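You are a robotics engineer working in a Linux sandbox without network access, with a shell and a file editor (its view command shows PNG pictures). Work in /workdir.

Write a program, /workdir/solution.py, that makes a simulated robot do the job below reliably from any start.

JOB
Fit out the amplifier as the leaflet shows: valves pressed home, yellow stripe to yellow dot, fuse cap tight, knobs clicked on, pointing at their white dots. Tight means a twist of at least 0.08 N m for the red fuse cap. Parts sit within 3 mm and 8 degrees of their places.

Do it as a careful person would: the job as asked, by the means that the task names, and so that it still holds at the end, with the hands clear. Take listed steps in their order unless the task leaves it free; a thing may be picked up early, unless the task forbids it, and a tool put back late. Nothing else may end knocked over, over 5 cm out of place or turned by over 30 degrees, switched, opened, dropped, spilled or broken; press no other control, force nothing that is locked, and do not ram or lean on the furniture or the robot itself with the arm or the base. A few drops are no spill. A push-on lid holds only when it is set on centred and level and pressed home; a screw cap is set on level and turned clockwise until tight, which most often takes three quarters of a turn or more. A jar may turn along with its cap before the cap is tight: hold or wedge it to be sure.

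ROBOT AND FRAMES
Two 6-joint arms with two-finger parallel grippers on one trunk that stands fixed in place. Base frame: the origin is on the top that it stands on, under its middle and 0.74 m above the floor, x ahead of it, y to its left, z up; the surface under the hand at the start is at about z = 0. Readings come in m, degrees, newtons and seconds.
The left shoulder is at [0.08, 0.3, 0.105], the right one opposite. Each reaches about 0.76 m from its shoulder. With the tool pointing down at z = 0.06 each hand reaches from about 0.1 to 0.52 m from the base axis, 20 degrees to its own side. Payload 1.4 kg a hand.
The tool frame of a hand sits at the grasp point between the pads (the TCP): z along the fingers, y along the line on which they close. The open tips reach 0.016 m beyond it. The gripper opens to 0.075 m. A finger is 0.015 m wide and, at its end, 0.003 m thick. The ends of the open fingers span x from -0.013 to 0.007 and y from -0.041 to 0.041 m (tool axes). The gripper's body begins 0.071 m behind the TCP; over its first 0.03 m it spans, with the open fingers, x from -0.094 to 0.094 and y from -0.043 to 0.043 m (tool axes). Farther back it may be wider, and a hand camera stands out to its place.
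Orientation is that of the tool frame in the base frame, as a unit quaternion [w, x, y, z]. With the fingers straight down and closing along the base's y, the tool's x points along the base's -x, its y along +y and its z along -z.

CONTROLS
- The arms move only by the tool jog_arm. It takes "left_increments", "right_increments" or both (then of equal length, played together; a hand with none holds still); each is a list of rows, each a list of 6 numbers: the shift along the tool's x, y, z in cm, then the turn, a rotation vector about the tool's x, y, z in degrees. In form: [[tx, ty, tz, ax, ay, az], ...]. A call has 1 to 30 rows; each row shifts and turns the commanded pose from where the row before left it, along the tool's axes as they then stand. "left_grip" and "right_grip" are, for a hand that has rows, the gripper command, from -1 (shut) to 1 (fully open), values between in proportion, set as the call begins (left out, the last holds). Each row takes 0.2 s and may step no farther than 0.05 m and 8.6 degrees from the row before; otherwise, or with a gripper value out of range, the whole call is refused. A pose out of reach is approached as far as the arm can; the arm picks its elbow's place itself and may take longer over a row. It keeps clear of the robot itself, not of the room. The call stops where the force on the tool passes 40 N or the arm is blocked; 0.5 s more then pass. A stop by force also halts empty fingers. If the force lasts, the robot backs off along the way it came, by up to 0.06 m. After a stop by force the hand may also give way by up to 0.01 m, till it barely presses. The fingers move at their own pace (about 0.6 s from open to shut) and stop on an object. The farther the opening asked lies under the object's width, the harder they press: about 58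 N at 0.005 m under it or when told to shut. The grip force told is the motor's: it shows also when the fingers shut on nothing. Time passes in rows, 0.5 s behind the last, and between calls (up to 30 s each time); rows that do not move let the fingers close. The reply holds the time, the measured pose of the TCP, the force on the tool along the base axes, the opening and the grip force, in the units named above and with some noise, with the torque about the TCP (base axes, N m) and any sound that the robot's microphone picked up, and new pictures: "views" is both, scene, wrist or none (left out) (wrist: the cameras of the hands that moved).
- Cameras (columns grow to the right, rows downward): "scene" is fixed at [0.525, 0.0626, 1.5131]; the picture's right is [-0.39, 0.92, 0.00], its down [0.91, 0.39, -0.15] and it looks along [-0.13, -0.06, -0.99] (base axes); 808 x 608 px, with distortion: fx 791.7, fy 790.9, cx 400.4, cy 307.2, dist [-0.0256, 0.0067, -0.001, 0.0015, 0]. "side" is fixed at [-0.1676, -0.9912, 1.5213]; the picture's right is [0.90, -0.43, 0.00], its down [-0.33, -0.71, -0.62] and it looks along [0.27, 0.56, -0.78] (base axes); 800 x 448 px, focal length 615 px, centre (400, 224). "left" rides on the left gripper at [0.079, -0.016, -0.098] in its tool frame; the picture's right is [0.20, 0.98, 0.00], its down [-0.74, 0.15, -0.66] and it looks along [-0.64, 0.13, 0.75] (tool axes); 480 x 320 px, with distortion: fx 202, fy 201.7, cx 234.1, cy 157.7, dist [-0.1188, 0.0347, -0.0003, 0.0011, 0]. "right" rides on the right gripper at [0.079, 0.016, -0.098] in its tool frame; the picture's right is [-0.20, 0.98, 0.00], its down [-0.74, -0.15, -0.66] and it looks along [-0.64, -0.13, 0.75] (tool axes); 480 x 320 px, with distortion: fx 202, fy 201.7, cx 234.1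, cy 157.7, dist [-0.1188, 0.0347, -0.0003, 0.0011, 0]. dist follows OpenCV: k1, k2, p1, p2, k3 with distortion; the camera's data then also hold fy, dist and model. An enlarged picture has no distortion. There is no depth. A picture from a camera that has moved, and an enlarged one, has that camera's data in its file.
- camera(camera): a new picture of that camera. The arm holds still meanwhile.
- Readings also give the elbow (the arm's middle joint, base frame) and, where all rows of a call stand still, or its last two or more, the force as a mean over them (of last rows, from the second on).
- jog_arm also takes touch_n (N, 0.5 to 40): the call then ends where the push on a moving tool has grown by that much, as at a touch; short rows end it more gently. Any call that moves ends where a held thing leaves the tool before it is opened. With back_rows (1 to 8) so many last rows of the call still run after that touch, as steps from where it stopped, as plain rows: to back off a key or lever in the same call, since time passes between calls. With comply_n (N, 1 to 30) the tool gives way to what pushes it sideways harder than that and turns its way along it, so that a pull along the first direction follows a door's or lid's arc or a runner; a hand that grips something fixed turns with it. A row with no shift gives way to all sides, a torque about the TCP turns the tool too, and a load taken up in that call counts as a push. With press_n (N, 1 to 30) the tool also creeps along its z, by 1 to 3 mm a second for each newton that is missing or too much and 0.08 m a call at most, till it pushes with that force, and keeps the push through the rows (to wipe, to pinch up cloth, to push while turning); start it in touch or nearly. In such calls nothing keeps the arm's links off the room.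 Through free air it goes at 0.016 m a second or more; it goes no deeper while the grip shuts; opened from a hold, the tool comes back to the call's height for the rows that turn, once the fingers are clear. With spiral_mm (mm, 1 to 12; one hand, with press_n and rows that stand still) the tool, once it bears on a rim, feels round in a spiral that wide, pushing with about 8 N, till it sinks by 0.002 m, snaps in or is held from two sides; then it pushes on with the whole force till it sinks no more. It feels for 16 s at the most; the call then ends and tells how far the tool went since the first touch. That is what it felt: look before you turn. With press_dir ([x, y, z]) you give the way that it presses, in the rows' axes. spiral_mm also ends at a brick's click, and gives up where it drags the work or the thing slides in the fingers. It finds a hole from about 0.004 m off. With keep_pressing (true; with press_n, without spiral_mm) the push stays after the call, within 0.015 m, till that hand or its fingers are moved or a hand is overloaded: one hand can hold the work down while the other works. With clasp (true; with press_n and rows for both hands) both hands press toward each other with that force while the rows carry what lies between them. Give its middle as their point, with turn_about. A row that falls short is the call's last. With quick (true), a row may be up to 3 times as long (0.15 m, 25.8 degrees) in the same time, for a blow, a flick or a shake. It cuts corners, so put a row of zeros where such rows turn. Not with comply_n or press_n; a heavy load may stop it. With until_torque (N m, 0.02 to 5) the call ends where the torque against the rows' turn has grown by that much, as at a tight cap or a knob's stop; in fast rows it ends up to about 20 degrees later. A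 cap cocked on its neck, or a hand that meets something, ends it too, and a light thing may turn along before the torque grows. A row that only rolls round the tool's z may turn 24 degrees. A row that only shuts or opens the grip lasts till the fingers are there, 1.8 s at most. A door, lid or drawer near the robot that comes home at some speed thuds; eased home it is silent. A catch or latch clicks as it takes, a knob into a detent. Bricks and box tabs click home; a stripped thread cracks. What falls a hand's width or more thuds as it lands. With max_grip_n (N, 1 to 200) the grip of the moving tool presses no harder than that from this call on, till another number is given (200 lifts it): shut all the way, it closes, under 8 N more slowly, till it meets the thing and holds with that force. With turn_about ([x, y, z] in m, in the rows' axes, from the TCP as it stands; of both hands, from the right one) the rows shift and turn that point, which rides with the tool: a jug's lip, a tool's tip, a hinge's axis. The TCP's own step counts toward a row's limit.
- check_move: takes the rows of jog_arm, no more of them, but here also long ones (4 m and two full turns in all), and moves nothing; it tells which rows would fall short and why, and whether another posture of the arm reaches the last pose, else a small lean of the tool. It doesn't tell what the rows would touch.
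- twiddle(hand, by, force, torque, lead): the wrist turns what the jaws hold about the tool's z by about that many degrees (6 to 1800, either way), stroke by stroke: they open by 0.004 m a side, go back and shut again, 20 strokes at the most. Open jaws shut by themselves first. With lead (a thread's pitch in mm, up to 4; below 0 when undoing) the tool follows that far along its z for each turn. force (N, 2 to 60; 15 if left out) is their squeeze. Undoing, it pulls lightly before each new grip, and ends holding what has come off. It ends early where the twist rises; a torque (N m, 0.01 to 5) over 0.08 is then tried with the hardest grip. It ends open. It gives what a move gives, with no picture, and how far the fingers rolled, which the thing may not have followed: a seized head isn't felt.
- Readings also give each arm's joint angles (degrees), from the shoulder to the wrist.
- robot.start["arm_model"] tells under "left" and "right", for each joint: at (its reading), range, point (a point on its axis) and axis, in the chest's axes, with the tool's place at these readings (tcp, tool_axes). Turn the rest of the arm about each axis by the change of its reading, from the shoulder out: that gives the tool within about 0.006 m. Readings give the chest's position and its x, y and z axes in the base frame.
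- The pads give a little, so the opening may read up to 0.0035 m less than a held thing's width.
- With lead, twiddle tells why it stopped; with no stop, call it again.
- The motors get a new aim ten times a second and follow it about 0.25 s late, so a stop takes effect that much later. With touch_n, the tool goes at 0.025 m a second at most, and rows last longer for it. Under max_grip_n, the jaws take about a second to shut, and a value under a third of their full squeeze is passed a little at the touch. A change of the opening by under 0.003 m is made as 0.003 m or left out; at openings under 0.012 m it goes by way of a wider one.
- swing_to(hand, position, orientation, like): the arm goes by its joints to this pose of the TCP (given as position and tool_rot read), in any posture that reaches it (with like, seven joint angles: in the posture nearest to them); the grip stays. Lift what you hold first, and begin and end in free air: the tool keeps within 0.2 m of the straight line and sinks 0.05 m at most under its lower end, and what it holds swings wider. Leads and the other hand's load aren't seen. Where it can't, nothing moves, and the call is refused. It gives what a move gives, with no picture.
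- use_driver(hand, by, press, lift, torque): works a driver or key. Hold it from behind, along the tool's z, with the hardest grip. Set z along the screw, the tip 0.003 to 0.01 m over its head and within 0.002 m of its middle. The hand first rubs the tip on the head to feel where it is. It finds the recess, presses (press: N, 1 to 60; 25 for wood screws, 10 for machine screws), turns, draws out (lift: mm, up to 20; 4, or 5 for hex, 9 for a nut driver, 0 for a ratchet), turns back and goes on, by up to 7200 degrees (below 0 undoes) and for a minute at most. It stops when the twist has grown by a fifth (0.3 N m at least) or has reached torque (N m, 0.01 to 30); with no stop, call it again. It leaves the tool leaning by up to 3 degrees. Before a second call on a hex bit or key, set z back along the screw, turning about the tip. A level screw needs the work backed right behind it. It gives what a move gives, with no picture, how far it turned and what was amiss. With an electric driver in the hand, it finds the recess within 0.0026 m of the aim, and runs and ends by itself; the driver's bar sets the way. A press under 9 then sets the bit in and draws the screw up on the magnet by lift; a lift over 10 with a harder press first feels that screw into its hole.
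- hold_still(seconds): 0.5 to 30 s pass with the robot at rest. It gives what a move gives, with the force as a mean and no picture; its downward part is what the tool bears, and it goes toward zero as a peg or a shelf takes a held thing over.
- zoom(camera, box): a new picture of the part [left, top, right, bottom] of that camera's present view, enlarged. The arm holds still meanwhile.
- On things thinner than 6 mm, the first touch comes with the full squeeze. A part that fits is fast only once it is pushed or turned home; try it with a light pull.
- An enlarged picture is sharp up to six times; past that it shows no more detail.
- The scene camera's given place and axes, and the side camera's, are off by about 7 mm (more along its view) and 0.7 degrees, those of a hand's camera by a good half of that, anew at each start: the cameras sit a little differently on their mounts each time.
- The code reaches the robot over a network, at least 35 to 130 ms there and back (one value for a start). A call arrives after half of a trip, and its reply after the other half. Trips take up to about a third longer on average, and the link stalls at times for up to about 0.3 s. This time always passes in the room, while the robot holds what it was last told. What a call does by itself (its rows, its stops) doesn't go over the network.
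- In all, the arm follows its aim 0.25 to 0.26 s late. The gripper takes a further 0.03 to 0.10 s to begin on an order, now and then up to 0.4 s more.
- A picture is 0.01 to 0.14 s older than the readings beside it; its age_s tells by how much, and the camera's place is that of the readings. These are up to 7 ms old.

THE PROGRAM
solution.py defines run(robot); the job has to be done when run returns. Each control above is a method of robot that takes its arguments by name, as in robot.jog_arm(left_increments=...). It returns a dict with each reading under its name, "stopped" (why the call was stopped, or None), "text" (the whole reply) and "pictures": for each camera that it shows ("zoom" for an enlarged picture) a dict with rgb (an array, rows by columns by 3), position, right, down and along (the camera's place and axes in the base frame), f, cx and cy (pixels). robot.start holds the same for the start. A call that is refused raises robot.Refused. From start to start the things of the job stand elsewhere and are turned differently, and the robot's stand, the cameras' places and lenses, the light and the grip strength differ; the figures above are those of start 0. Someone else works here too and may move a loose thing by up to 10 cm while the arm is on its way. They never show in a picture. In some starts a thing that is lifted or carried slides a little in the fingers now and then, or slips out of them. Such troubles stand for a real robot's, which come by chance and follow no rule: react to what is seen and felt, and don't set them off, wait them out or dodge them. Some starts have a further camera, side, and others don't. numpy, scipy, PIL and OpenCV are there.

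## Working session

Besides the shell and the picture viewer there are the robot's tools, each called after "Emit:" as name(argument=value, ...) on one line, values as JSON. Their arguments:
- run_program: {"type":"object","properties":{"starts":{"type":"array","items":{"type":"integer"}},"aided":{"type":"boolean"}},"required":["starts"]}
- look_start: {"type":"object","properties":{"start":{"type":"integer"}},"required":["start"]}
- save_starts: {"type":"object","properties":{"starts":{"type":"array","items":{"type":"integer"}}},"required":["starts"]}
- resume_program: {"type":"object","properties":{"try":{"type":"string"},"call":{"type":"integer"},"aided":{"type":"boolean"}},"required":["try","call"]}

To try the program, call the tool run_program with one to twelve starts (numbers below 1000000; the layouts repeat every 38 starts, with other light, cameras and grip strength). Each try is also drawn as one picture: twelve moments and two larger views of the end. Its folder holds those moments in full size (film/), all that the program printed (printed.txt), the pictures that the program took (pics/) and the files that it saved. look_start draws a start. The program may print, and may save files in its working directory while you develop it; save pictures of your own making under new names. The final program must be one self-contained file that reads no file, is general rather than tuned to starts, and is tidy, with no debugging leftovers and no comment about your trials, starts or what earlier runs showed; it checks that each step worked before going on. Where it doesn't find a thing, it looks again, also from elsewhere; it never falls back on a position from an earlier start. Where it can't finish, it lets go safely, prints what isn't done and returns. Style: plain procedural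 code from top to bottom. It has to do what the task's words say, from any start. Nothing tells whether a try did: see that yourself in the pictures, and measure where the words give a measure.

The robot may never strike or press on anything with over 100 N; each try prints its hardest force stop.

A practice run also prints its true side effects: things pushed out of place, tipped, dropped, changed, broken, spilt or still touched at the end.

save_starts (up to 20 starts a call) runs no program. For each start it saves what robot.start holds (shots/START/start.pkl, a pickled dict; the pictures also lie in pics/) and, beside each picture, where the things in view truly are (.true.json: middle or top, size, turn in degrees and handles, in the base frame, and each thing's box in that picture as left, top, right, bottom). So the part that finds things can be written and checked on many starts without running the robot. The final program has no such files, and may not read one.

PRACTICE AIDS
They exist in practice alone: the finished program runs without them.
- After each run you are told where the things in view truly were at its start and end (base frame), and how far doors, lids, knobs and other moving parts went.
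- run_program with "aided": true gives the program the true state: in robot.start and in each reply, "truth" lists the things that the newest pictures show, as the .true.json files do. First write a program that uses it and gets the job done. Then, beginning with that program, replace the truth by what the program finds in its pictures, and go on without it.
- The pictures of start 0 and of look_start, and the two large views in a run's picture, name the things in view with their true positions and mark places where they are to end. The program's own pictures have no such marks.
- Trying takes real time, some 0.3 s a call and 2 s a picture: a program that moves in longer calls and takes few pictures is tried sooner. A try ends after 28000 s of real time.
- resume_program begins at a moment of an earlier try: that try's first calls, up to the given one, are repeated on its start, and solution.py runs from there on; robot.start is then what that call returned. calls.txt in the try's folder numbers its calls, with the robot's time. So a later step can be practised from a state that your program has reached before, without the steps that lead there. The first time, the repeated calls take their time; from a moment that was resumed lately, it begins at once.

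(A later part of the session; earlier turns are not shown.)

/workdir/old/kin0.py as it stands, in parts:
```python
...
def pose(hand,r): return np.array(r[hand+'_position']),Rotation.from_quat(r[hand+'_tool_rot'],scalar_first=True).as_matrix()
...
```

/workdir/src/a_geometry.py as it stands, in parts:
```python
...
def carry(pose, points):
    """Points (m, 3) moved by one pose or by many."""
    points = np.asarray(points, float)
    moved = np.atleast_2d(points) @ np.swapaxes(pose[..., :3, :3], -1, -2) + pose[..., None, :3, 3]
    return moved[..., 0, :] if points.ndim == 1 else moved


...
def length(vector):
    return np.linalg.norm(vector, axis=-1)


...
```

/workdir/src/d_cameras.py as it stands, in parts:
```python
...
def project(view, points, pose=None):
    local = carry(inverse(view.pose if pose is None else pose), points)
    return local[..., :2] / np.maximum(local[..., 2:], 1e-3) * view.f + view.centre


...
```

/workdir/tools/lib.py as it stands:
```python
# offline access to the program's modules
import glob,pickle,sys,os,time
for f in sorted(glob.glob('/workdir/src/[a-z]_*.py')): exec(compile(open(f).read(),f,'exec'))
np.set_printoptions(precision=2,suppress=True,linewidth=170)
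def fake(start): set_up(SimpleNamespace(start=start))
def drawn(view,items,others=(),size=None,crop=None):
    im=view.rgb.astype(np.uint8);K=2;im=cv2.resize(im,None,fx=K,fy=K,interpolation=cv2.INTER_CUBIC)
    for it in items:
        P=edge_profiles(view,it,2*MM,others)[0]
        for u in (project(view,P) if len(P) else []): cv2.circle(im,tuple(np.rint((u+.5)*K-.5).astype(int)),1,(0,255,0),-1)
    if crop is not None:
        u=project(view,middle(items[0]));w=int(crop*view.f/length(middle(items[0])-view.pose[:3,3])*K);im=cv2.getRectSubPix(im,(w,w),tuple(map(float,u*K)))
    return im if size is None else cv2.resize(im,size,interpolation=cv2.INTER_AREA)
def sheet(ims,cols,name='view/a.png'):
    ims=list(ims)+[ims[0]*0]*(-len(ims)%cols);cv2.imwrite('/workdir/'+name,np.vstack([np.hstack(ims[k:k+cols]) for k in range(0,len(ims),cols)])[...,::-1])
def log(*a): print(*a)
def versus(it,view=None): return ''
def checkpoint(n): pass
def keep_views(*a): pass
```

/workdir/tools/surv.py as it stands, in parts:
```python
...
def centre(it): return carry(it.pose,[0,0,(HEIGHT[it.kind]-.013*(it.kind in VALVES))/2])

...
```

Emit:
run_program(starts=[71,72,74,75,38,39,40,41], aided=true)

```text
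start 71: the program ran to its end; ended at 488 s after 300 calls; force stops 0; side effects: none; picture: runs/044_start71/film.png
truly, at the start (base frame, m): amplifier chassis middle [0.39, 0.027, 0.052], turned -91.0 degrees; screening can middle [0.346, -0.238, 0.04], turned 29.0 degrees; screening can middle [0.199, 0.038, 0.04], turned -120.0 degrees; cartridge fuse middle [0.46, -0.268, 0.02], turned -69.0 degrees; tall valve middle [0.201, 0.402, 0.015], turned 110.0 degrees; tall valve middle [0.334, 0.25, 0.057], turned -93.0 degrees; tall valve middle [0.44, 0.453, 0.015], turned -101.0 degrees; tall valve middle [0.527, 0.382, 0.015], turned 86.0 degrees; fat valve middle [0.629, 0.239, 0.023], turned -11.0 degrees; short valve middle [0.264, 0.254, 0.041], turned -93.0 degrees; short valve middle [0.439, -0.212, 0.041], turned -69.0 degrees; red fuse cap middle [0.267, -0.31, 0.013], turned -4.0 degrees; cream knob middle [0.24, -0.176, 0.009], turned 41.0 degrees; cream knob middle [0.193, -0.067, 0.009], turned 43.0 degrees; cream knob middle [0.05, -0.105, 0.009], turned 63.0 degrees; large valve block middle [0.336, 0.283, 0.009], turned -93.0 degrees
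truly, at the end (base frame, m): amplifier chassis middle [0.39, 0.027, 0.052], turned -91.0 degrees; screening can middle [0.34, -0.246, 0.019], turned -66.0 degrees; screening can middle [0.217, -0.017, 0.019], turned 36.0 degrees; cartridge fuse middle [0.458, -0.254, 0.021], turned 47.0 degrees; tall valve middle [0.201, 0.402, 0.015], turned 110.0 degrees; tall valve middle [0.334, 0.25, 0.057], turned -93.0 degrees; tall valve middle [0.44, 0.453, 0.015], turned -101.0 degrees; tall valve middle [0.527, 0.382, 0.015], turned 86.0 degrees; fat valve middle [0.629, 0.239, 0.023], turned -11.0 degrees; short valve middle [0.264, 0.254, 0.041], turned -93.0 degrees; short valve middle [0.439, -0.212, 0.041], turned -69.0 degrees; red fuse cap middle [0.4, -0.275, 0.012], turned -102.0 degrees; cream knob middle [0.275, -0.186, 0.012], turned 136.0 degrees; cream knob middle [0.26, -0.096, 0.009], turned -169.0 degrees; cream knob middle [0.05, -0.105, 0.009], turned 63.0 degrees; brass thumb nut middle [0.212, 0.72, 0.008], turned -90.0 degrees

start 72: the program ran to its end; ended at 522 s after 299 calls; force stops 0; side effects: none; picture: runs/044_start72/film.png
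truly, at the start (base frame, m): amplifier chassis middle [0.346, 0.053, 0.052], turned 4.0 degrees; screening can middle [0.069, -0.097, 0.04], turned -65.0 degrees; screening can middle [0.148, -0.173, 0.04], turned -88.0 degrees; cartridge fuse middle [0.432, -0.209, 0.02], turned -90.0 degrees; tall valve middle [0.245, 0.423, 0.015], turned -49.0 degrees; tall valve middle [0.34, 0.228, 0.057], turned -84.0 degrees; tall valve middle [0.368, 0.433, 0.015], turned 140.0 degrees; tall valve middle [0.589, 0.386, 0.015], turned -27.0 degrees; fat valve middle [0.596, 0.228, 0.023], turned -40.0 degrees; short valve middle [0.27, 0.221, 0.041], turned -84.0 degrees; short valve middle [0.496, -0.172, 0.016], turned -35.0 degrees; red fuse cap middle [0.405, -0.305, 0.013], turned 109.0 degrees; cream knob middle [0.361, -0.135, 0.009], turned 45.0 degrees; cream knob middle [0.213, -0.126, 0.009], turned -92.0 degrees; cream knob middle [0.246, -0.202, 0.009], turned 82.0 degrees; large valve block middle [0.337, 0.261, 0.009], turned -84.0 degrees
truly, at the end (base frame, m): amplifier chassis middle [0.346, 0.053, 0.052], turned 4.0 degrees; screening can middle [0.172, 0.199, 0.019], turned -14.0 degrees; screening can middle [0.343, -0.095, 0.019], turned -81.0 degrees; cartridge fuse middle [0.459, -0.109, 0.003], turned 122.0 degrees; tall valve middle [0.245, 0.423, 0.015], turned -49.0 degrees; tall valve middle [0.34, 0.228, 0.057], turned -84.0 degrees; tall valve middle [0.368, 0.433, 0.015], turned 140.0 degrees; tall valve middle [0.589, 0.386, 0.015], turned -27.0 degrees; fat valve middle [0.596, 0.228, 0.023], turned -40.0 degrees; short valve middle [0.27, 0.221, 0.041], turned -84.0 degrees; short valve middle [0.496, -0.172, 0.016], turned -35.0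 degrees; red fuse cap middle [0.396, -0.027, 0.064], turned -146.0 degrees; cream knob middle [0.39, -0.118, 0.012], turned -175.0 degrees; cream knob middle [0.239, -0.134, 0.009], turned -87.0 degrees; cream knob middle [0.473, -0.081, 0.012], turned 143.0 degrees; brass thumb nut middle [0.212, 0.72, 0.008], turned -90.0 degrees

start 74: the program ran to its end; ended at 502 s after 292 calls; force stops 0; side effects: none; picture: runs/044_start74/film.png
truly, at the start (base frame, m): amplifier chassis middle [0.389, -0.009, 0.052], turned 8.0 degrees; screening can middle [0.351, -0.322, 0.04], turned -102.0 degrees; screening can middle [0.107, -0.158, 0.04], turned 81.0 degrees; cartridge fuse middle [0.492, -0.316, 0.02], turned -80.0 degrees; tall valve middle [0.283, 0.332, 0.015], turned 103.0 degrees; tall valve middle [0.36, 0.169, 0.057], turned -90.0 degrees; tall valve middle [0.36, 0.235, 0.057], turned -90.0 degrees; tall valve middle [0.493, 0.329, 0.015], turned 129.0 degrees; fat valve middle [0.43, 0.169, 0.062], turned -90.0 degrees; short valve middle [0.29, 0.169, 0.041], turned -90.0 degrees; short valve middle [0.336, -0.221, 0.016], turned 1.0 degrees; red fuse cap middle [0.281, -0.399, 0.013], turned 57.0 degrees; cream knob middle [0.395, -0.256, 0.009], turned 143.0 degrees; cream knob middle [0.191, -0.347, 0.009], turned 141.0 degrees; cream knob middle [0.23, -0.296, 0.009], turned -89.0 degrees; small valve block middle [0.486, -0.283, 0.009], turned -80.0 degrees
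truly, at the end (base frame, m): amplifier chassis middle [0.389, -0.009, 0.052], turned 8.0 degrees; screening can middle [0.395, -0.345, 0.019], turned 175.0 degrees; screening can middle [0.19, -0.085, 0.019], turned 145.0 degrees; cartridge fuse middle [0.326, -0.166, 0.003], turned 119.0 degrees; tall valve middle [0.283, 0.332, 0.015], turned 103.0 degrees; tall valve middle [0.36, 0.169, 0.057], turned -90.0 degrees; tall valve middle [0.36, 0.235, 0.057], turned -90.0 degrees; tall valve middle [0.493, 0.329, 0.015], turned 129.0 degrees; fat valve middle [0.43, 0.169, 0.062], turned -90.0 degrees; short valve middle [0.29, 0.169, 0.041], turned -90.0 degrees; short valve middle [0.33, -0.223, 0.016], turned -42.0 degrees; red fuse cap middle [0.671, -0.15, 0.012], turned -94.0 degrees; cream knob middle [0.385, -0.479, 0.012], turned -59.0 degrees; cream knob middle [0.476, -0.435, 0.012], turned -99.0 degrees; cream knob middle [0.349, -0.189, 0.012], turned -159.0 degrees; brass thumb nut middle [0.212, 0.62, 0.008], turned -90.0 degrees

start 75: the program ran to its end; ended at 503 s after 278 calls; force stops 0; side effects: none; picture: runs/044_start75/film.png
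truly, at the start (base frame, m): amplifier chassis middle [0.262, -0.063, 0.052], turned -1.0 degrees; screening can middle [0.504, 0.019, 0.04], turned 129.0 degrees; screening can middle [0.383, -0.383, 0.04], turned -120.0 degrees; cartridge fuse middle [0.434, -0.302, 0.02], turned -84.0 degrees; tall valve middle [0.33, 0.236, 0.015], turned -167.0 degrees; tall valve middle [0.474, 0.186, 0.057], turned -73.0 degrees; tall valve middle [0.377, 0.415, 0.015], turned 69.0 degrees; tall valve middle [0.489, 0.361, 0.015], turned 18.0 degrees; fat valve middle [0.594, 0.229, 0.023], turned 36.0 degrees; short valve middle [0.189, 0.132, 0.016], turned 48.0 degrees; short valve middle [0.505, -0.05, 0.016], turned 39.0 degrees; red fuse cap middle [0.27, -0.32, 0.013], turned -98.0 degrees; cream knob middle [0.279, -0.233, 0.009], turned 177.0 degrees; cream knob middle [0.185, -0.233, 0.009], turned -105.0 degrees; cream knob middle [0.182, -0.313, 0.009], turned -5.0 degrees; small valve block middle [0.43, -0.269, 0.009], turned -84.0 degrees
truly, at the end (base frame, m): amplifier chassis middle [0.262, -0.063, 0.052], turned -1.0 degrees; screening can middle [0.327, -0.141, 0.093], turned 78.0 degrees; screening can middle [0.298, -0.084, 0.078], turned -2.0 degrees; tall valve middle [0.33, 0.236, 0.015], turned -167.0 degrees; tall valve middle [0.474, 0.186, 0.057], turned -73.0 degrees; tall valve middle [0.377, 0.415, 0.015], turned 69.0 degrees; tall valve middle [0.489, 0.361, 0.015], turned 18.0 degrees; fat valve middle [0.594, 0.229, 0.023], turned 36.0 degrees; short valve middle [0.189, 0.132, 0.016], turned 48.0 degrees; short valve middle [0.505, -0.05, 0.016], turned 39.0 degrees; red fuse cap middle [0.302, -0.163, 0.064], turned -76.0 degrees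; cream knob middle [0.279, -0.222, 0.009], turned 166.0 degrees; cream knob middle [0.359, -0.289, 0.012], turned 103.0 degrees; cream knob middle [0.182, -0.313, 0.009], turned -5.0 degrees; brass thumb nut middle [0.212, 0.67, 0.008], turned -90.0 degrees

start 38: the program ran to its end; ended at 548 s after 325 calls; force stops 0; side effects: none; picture: runs/044_start38/film.png
truly, at the start (base frame, m): amplifier chassis middle [0.406, 0.035, 0.052], turned -90.0 degrees; screening can middle [0.338, -0.37, 0.04], turned -59.0 degrees; screening can middle [0.409, -0.247, 0.04], turned -169.0 degrees; cartridge fuse middle [0.335, -0.277, 0.02], turned -96.0 degrees; tall valve middle [0.28, 0.439, 0.015], turned -173.0 degrees; tall valve middle [0.36, 0.269, 0.057], turned -90.0 degrees; tall valve middle [0.513, 0.287, 0.015], turned -21.0 degrees; tall valve middle [0.449, 0.411, 0.015], turned -91.0 degrees; fat valve middle [0.612, 0.208, 0.023], turned 152.0 degrees; short valve middle [0.165, 0.198, 0.016], turned -12.0 degrees; short valve middle [0.341, -0.217, 0.041], turned -96.0 degrees; red fuse cap middle [0.238, -0.312, 0.013], turned -86.0 degrees; cream knob middle [0.251, -0.034, 0.009], turned -177.0 degrees; cream knob middle [0.206, -0.143, 0.009], turned -41.0 degrees; cream knob middle [0.202, -0.194, 0.009], turned 161.0 degrees; large valve block middle [0.36, 0.302, 0.009], turned -90.0 degrees
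truly, at the end (base frame, m): amplifier chassis middle [0.406, 0.035, 0.052], turned -90.0 degrees; screening can middle [0.421, -0.394, 0.019], turned -116.0 degrees; screening can middle [0.656, 0.045, 0.019], turned 7.0 degrees; cartridge fuse middle [0.4, -0.162, 0.003], turned 134.0 degrees; tall valve middle [0.28, 0.439, 0.015], turned -173.0 degrees; tall valve middle [0.36, 0.269, 0.057], turned -90.0 degrees; tall valve middle [0.513, 0.287, 0.015], turned -21.0 degrees; tall valve middle [0.449, 0.411, 0.015], turned -91.0 degrees; fat valve middle [0.612, 0.208, 0.023], turned 152.0 degrees; short valve middle [0.165, 0.198, 0.016], turned -12.0 degrees; short valve middle [0.341, -0.217, 0.041], turned -96.0 degrees; red fuse cap middle [0.173, -0.169, 0.012], turned 67.0 degrees; cream knob middle [0.255, -0.027, 0.012], turned -180.0 degrees; cream knob middle [0.258, -0.096, 0.012], turned 152.0 degrees; cream knob middle [0.512, -0.216, 0.012], turned 161.0 degrees; brass thumb nut middle [0.212, 0.72, 0.008], turned -90.0 degrees

start 39: the program ran to its end; ended at 487 s after 290 calls; force stops 0; side effects: none; picture: runs/044_start39/film.png
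truly, at the start (base frame, m): amplifier chassis middle [0.323, 0.189, 0.052], turned -88.0 degrees; screening can middle [0.086, 0.132, 0.04], turned 103.0 degrees; screening can middle [0.174, -0.167, 0.04], turned -112.0 degrees; cartridge fuse middle [0.409, -0.103, 0.02], turned -90.0 degrees; tall valve middle [0.193, 0.558, 0.015], turned -120.0 degrees; tall valve middle [0.31, 0.419, 0.057], turned -90.0 degrees; tall valve middle [0.274, 0.562, 0.015], turned 15.0 degrees; tall valve middle [0.346, 0.599, 0.015], turned -121.0 degrees; fat valve middle [0.38, 0.419, 0.062], turned -90.0 degrees; short valve middle [0.08, 0.468, 0.016], turned -49.0 degrees; short valve middle [0.354, -0.055, 0.018], turned 177.0 degrees; red fuse cap middle [0.272, -0.112, 0.013], turned 165.0 degrees; cream knob middle [0.251, -0.02, 0.009], turned 161.0 degrees; cream knob middle [0.074, 0.064, 0.009], turned 150.0 degrees; cream knob middle [0.131, -0.113, 0.009], turned -83.0 degrees; large valve block middle [0.31, 0.452, 0.009], turned -90.0 degrees
truly, at the end (base frame, m): amplifier chassis middle [0.323, 0.189, 0.052], turned -88.0 degrees; screening can middle [0.329, 0.13, 0.085], turned -106.0 degrees; screening can middle [0.189, 0.009, 0.02], turned -103.0 degrees; cartridge fuse middle [0.309, 0.126, 0.055], turned 67.0 degrees; tall valve middle [0.193, 0.558, 0.015], turned -120.0 degrees; tall valve middle [0.31, 0.419, 0.057], turned -90.0 degrees; tall valve middle [0.274, 0.562, 0.015], turned 15.0 degrees; tall valve middle [0.346, 0.599, 0.015], turned -121.0 degrees; fat valve middle [0.38, 0.419, 0.062], turned -90.0 degrees; short valve middle [0.08, 0.468, 0.016], turned -49.0 degrees; short valve middle [0.354, -0.055, 0.018], turned 178.0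 degrees; red fuse cap middle [0.284, 0.048, 0.064], turned -81.0 degrees; cream knob middle [0.293, 0.102, 0.061], turned 89.0 degrees; cream knob middle [0.074, 0.064, 0.009], turned 150.0 degrees; cream knob middle [0.111, -0.13, 0.009], turned -64.0 degrees; large valve block middle [0.31, 0.452, 0.009], turned -90.0 degrees

start 40: the program ran to its end; ended at 544 s after 307 calls; force stops 0; side effects: va knob0 on the floor; picture: runs/044_start40/film.png
truly, at the start (base frame, m): amplifier chassis middle [0.335, -0.01, 0.052], turned -90.0 degrees; screening can middle [0.24, -0.397, 0.04], turned 126.0 degrees; screening can middle [0.371, -0.415, 0.04], turned 8.0 degrees; cartridge fuse middle [0.355, -0.295, 0.02], turned -87.0 degrees; tall valve middle [0.345, 0.408, 0.015], turned 69.0 degrees; tall valve middle [0.274, 0.218, 0.057], turned -90.0 degrees; tall valve middle [0.274, 0.284, 0.057], turned -90.0 degrees; tall valve middle [0.468, 0.332, 0.015], turned -48.0 degrees; fat valve middle [0.545, 0.14, 0.023], turned 49.0 degrees; short valve middle [0.204, 0.218, 0.041], turned -90.0 degrees; short valve middle [0.431, -0.252, 0.016], turned 143.0 degrees; red fuse cap middle [0.175, -0.302, 0.013], turned -67.0 degrees; cream knob middle [0.189, -0.235, 0.009], turned -132.0 degrees; cream knob middle [0.153, -0.096, 0.009], turned -48.0 degrees; cream knob middle [0.277, -0.24, 0.009], turned -165.0 degrees; small valve block middle [0.353, -0.262, 0.009], turned -87.0 degrees
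truly, at the end (base frame, m): amplifier chassis middle [0.335, -0.01, 0.052], turned -90.0 degrees; screening can middle [0.377, -0.36, 0.019], turned 58.0 degrees; screening can middle [0.445, -0.198, 0.04], turned 165.0 degrees; cartridge fuse middle [0.415, -0.232, 0.003], turned 165.0 degrees; tall valve middle [0.345, 0.408, 0.015], turned 69.0 degrees; tall valve middle [0.274, 0.218, 0.057], turned -90.0 degrees; tall valve middle [0.274, 0.284, 0.057], turned -90.0 degrees; tall valve middle [0.468, 0.332, 0.015], turned -48.0 degrees; fat valve middle [0.545, 0.14, 0.023], turned 49.0 degrees; short valve middle [0.204, 0.218, 0.041], turned -90.0 degrees; short valve middle [0.438, -0.253, 0.016], turned 15.0 degrees; red fuse cap middle [0.397, -0.198, 0.012], turned -19.0 degrees; cream knob middle [0.02, -0.372, -0.728], turned -39.0 degrees; cream knob middle [0.124, -0.007, 0.009], turned 123.0 degrees; cream knob middle [0.314, -0.037, 0.064], turned -38.0 degrees; brass thumb nut middle [0.162, 0.67, 0.008], turned -90.0 degrees

start 41: the program ran to its end; ended at 506 s after 305 calls; force stops 0; side effects: none; picture: runs/044_start41/film.png
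truly, at the start (base frame, m): amplifier chassis middle [0.29, 0.023, 0.052], turned 6.0 degrees; screening can middle [0.351, -0.24, 0.04], turned -87.0 degrees; screening can middle [0.175, -0.302, 0.04], turned 28.0 degrees; cartridge fuse middle [0.421, -0.327, 0.02], turned -99.0 degrees; tall valve middle [0.212, 0.362, 0.015], turned -125.0 degrees; tall valve middle [0.347, 0.204, 0.057], turned -92.0 degrees; tall valve middle [0.349, 0.367, 0.015], turned -73.0 degrees; tall valve middle [0.493, 0.374, 0.015], turned -76.0 degrees; fat valve middle [0.588, 0.23, 0.023], turned -3.0 degrees; short valve middle [0.278, 0.207, 0.041], turned -92.0 degrees; short valve middle [0.393, -0.159, 0.016], turned -180.0 degrees; red fuse cap middle [0.357, -0.323, 0.013], turned -102.0 degrees; cream knob middle [0.294, -0.247, 0.009], turned -74.0 degrees; cream knob middle [0.168, -0.187, 0.009], turned 169.0 degrees; cream knob middle [0.229, -0.236, 0.009], turned -81.0 degrees; small valve block middle [0.426, -0.295, 0.009], turned -99.0 degrees
truly, at the end (base frame, m): amplifier chassis middle [0.29, 0.023, 0.052], turned 6.0 degrees; screening can middle [0.495, -0.083, 0.019], turned -39.0 degrees; screening can middle [0.173, -0.154, 0.019], turned -105.0 degrees; cartridge fuse middle [0.522, -0.218, 0.003], turned 28.0 degrees; tall valve middle [0.212, 0.362, 0.015], turned -125.0 degrees; tall valve middle [0.347, 0.204, 0.057], turned -92.0 degrees; tall valve middle [0.349, 0.367, 0.015], turned -73.0 degrees; tall valve middle [0.493, 0.374, 0.015], turned -76.0 degrees; fat valve middle [0.588, 0.23, 0.023], turned -3.0 degrees; short valve middle [0.278, 0.207, 0.041], turned -92.0 degrees; short valve middle [0.241, -0.154, 0.016], turned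 -32.0 degrees; red fuse cap middle [0.447, -0.085, 0.013], turned -125.0 degrees; cream knob middle [0.452, -0.226, 0.012], turned -178.0 degrees; cream knob middle [0.164, -0.193, 0.009], turned 167.0 degrees; cream knob middle [0.439, -0.144, 0.012], turned 111.0 degrees; brass thumb nut middle [0.212, 0.67, 0.008], turned -90.0 degrees
```

```bash
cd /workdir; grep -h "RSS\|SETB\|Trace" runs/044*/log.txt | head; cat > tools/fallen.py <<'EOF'
exec(open('/workdir/tools/lib.py').read())
NAME={'can':'screen','knob':'knob','cap':'fuse cap','fuse':'cartr'}
def fallen(i):
    d=f'/workdir/runs/044_start{i}/';V,W,T,F,done,n,before=pickle.load(open(d+'dropped.pkl','rb'));vars(S).update(pickle.load(open(d+f'ck_{n}.pkl','rb')))
    P=[SimpleNamespace(kind=k,centre=carry(F,np.array(t['centre'])),tilt=t['tilt'],views=[v for u,v in W if u is t or u==t]) for t in T for k in NAME if NAME[k] in t['name']]
    return V,P,n
RUNS=(71,72,74,75,38,39,40,41)
def crop(v,p,size=.11,px=150):
    u=project(v,p);w=int(size*v.f/length(p-v.pose[:3,3]));return cv2.resize(cv2.getRectSubPix(v.rgb,(w,w),tuple(map(float,u))),(px,px),interpolation=cv2.INTER_AREA)
EOF
python3 - <<'EOF'
exec(open('/workdir/tools/fallen.py').read())
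ims=[]
for i in RUNS:
    V,P,n=fallen(i);print(i,n,[(p.kind,p.tilt,round(p.centre[2]*1000)) for p in P])
    for p in P:
        if p.tilt>10:
            v=max(V[1:],key=lambda v:-np.abs(project(v,p.centre)/v.size-.5).max());sz=.11 if p.kind=='can' else .06
            im=np.vstack([crop(v,p.centre,sz,120),crop(p.views[0],p.centre,sz,120) if p.views else np.zeros((120,120,3),np.uint8)]);cv2.putText(im,'%d %d'%(i,p.tilt),(2,12),0,.4,(255,255,0),1);ims.append((p.kind,im))
ims.sort(key=lambda a:a[0]);sheet([im for k,im in ims],12)
EOF
```

```text
[89] RSS 272 before scan
[85] RSS 244 before scan
[247] SETBACK the knob is not where it was
[253] SETBACK the knob is not where it was
[89] RSS 291 before scan
[86] RSS 261 before scan
[261] SETBACK something is in the fingers' way, 4 mm off
[87] RSS 271 before scan
[216] SETBACK something is in the fingers' way, 5 mm off
[84] RSS 250 before scan
71 274 [('can', 90, 19), ('can', 90, 19), ('fuse', 90, 21), ('cap', 90, 12), ('knob', 89, 12), ('knob', 180, 9), ('knob', 0, 9)]
72 272 [('can', 90, 19), ('can', 89, 19), ('fuse', 90, 3), ('cap', 89, 64), ('knob', 90, 12), ('knob', 0, 9), ('knob', 87, 12)]
74 261 [('can', 90, 19), ('can', 89, 19), ('fuse', 90, 3), ('cap', 89, 12), ('knob', 90, 12), ('knob', 90, 12), ('knob', 90, 12)]
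75 260 [('can', 5, 93), ('can', 79, 78), ('fuse', 90, 55), ('cap', 89, 64), ('knob', 0, 9), ('knob', 87, 12), ('knob', 0, 9)]
38 289 [('can', 90, 19), ('can', 90, 19), ('fuse', 90, 3), ('cap', 89, 12), ('knob', 87, 12), ('knob', 87, 12), ('knob', 87, 12)]
39 268 [('can', 90, 85), ('can', 90, 20), ('fuse', 90, 55), ('cap', 90, 64), ('knob', 180, 61), ('knob', 0, 9), ('knob', 0, 9)]
40 283 [('can', 90, 19), ('can', 0, 40), ('fuse', 90, 3), ('cap', 89, 12), ('knob', 90, -728), ('knob', 180, 9), ('knob', 87, 64)]
41 276 [('can', 90, 19), ('can', 90, 19), ('fuse', 90, 3), ('cap', 180, 13), ('knob', 87, 12), ('knob', 0, 9), ('knob', 89, 12)]
```

View /workdir/view/a.png

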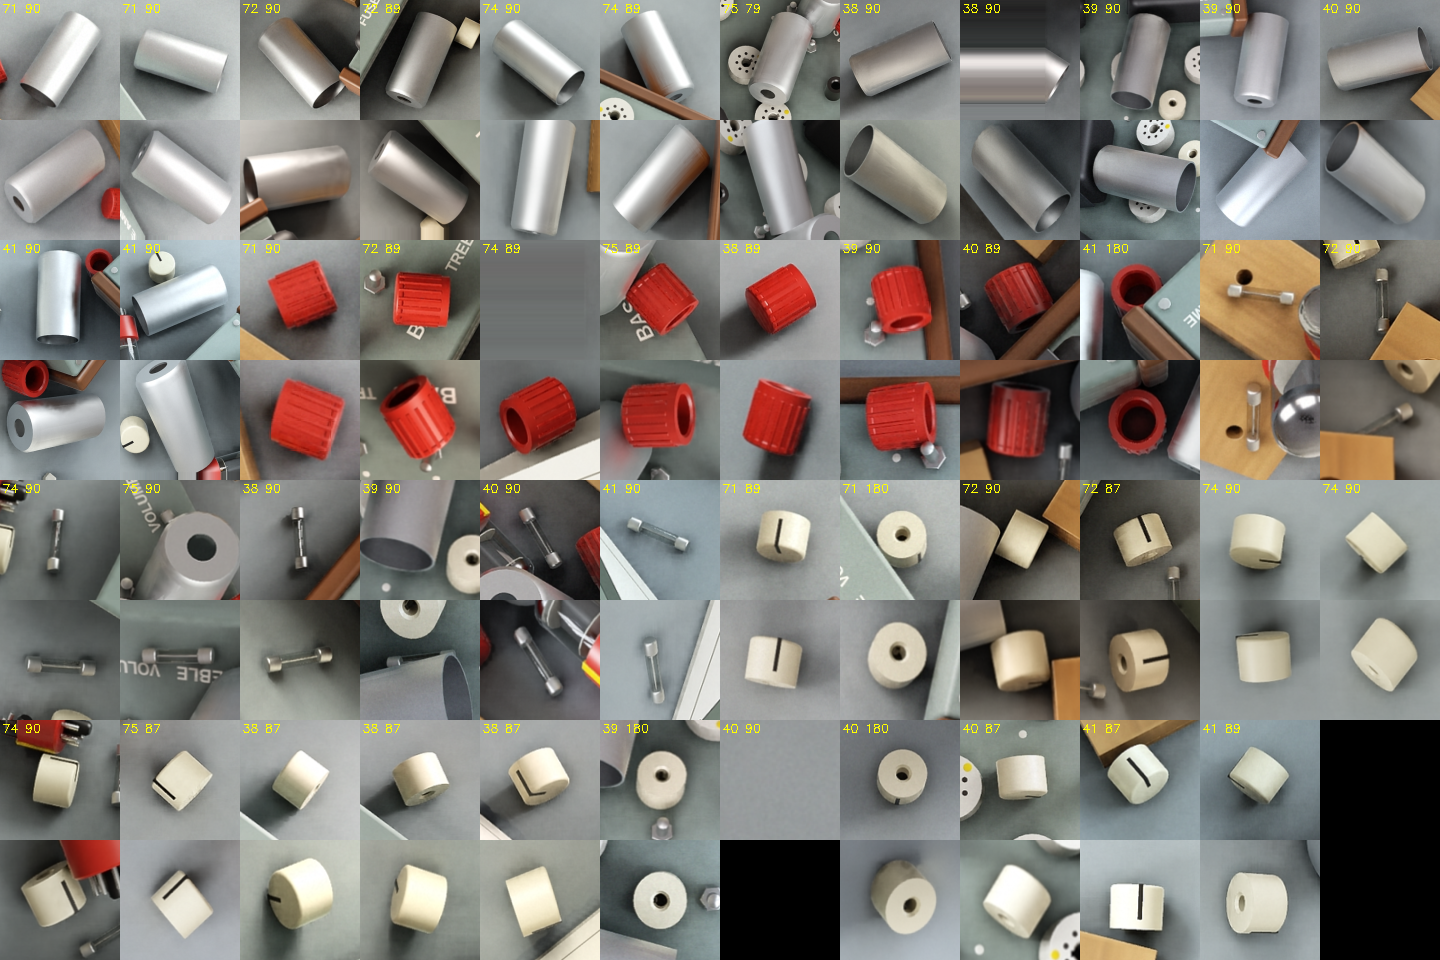

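```bash
cd /workdir; ls; wc -l src/*.py
```

```text
__pycache__
data
dev
old
pics
runs
shots
solution.py
src
start0
tools
view
   203 src/a_geometry.py
   184 src/b_world.py
   227 src/c_motion.py
   276 src/d_cameras.py
   205 src/e_outline.py
   328 src/f_finding.py
   261 src/g_planning.py
   133 src/h_survey.py
   430 src/i_handling.py
    46 src/y_setup.py
   111 src/z_run.py
  2404 total
```

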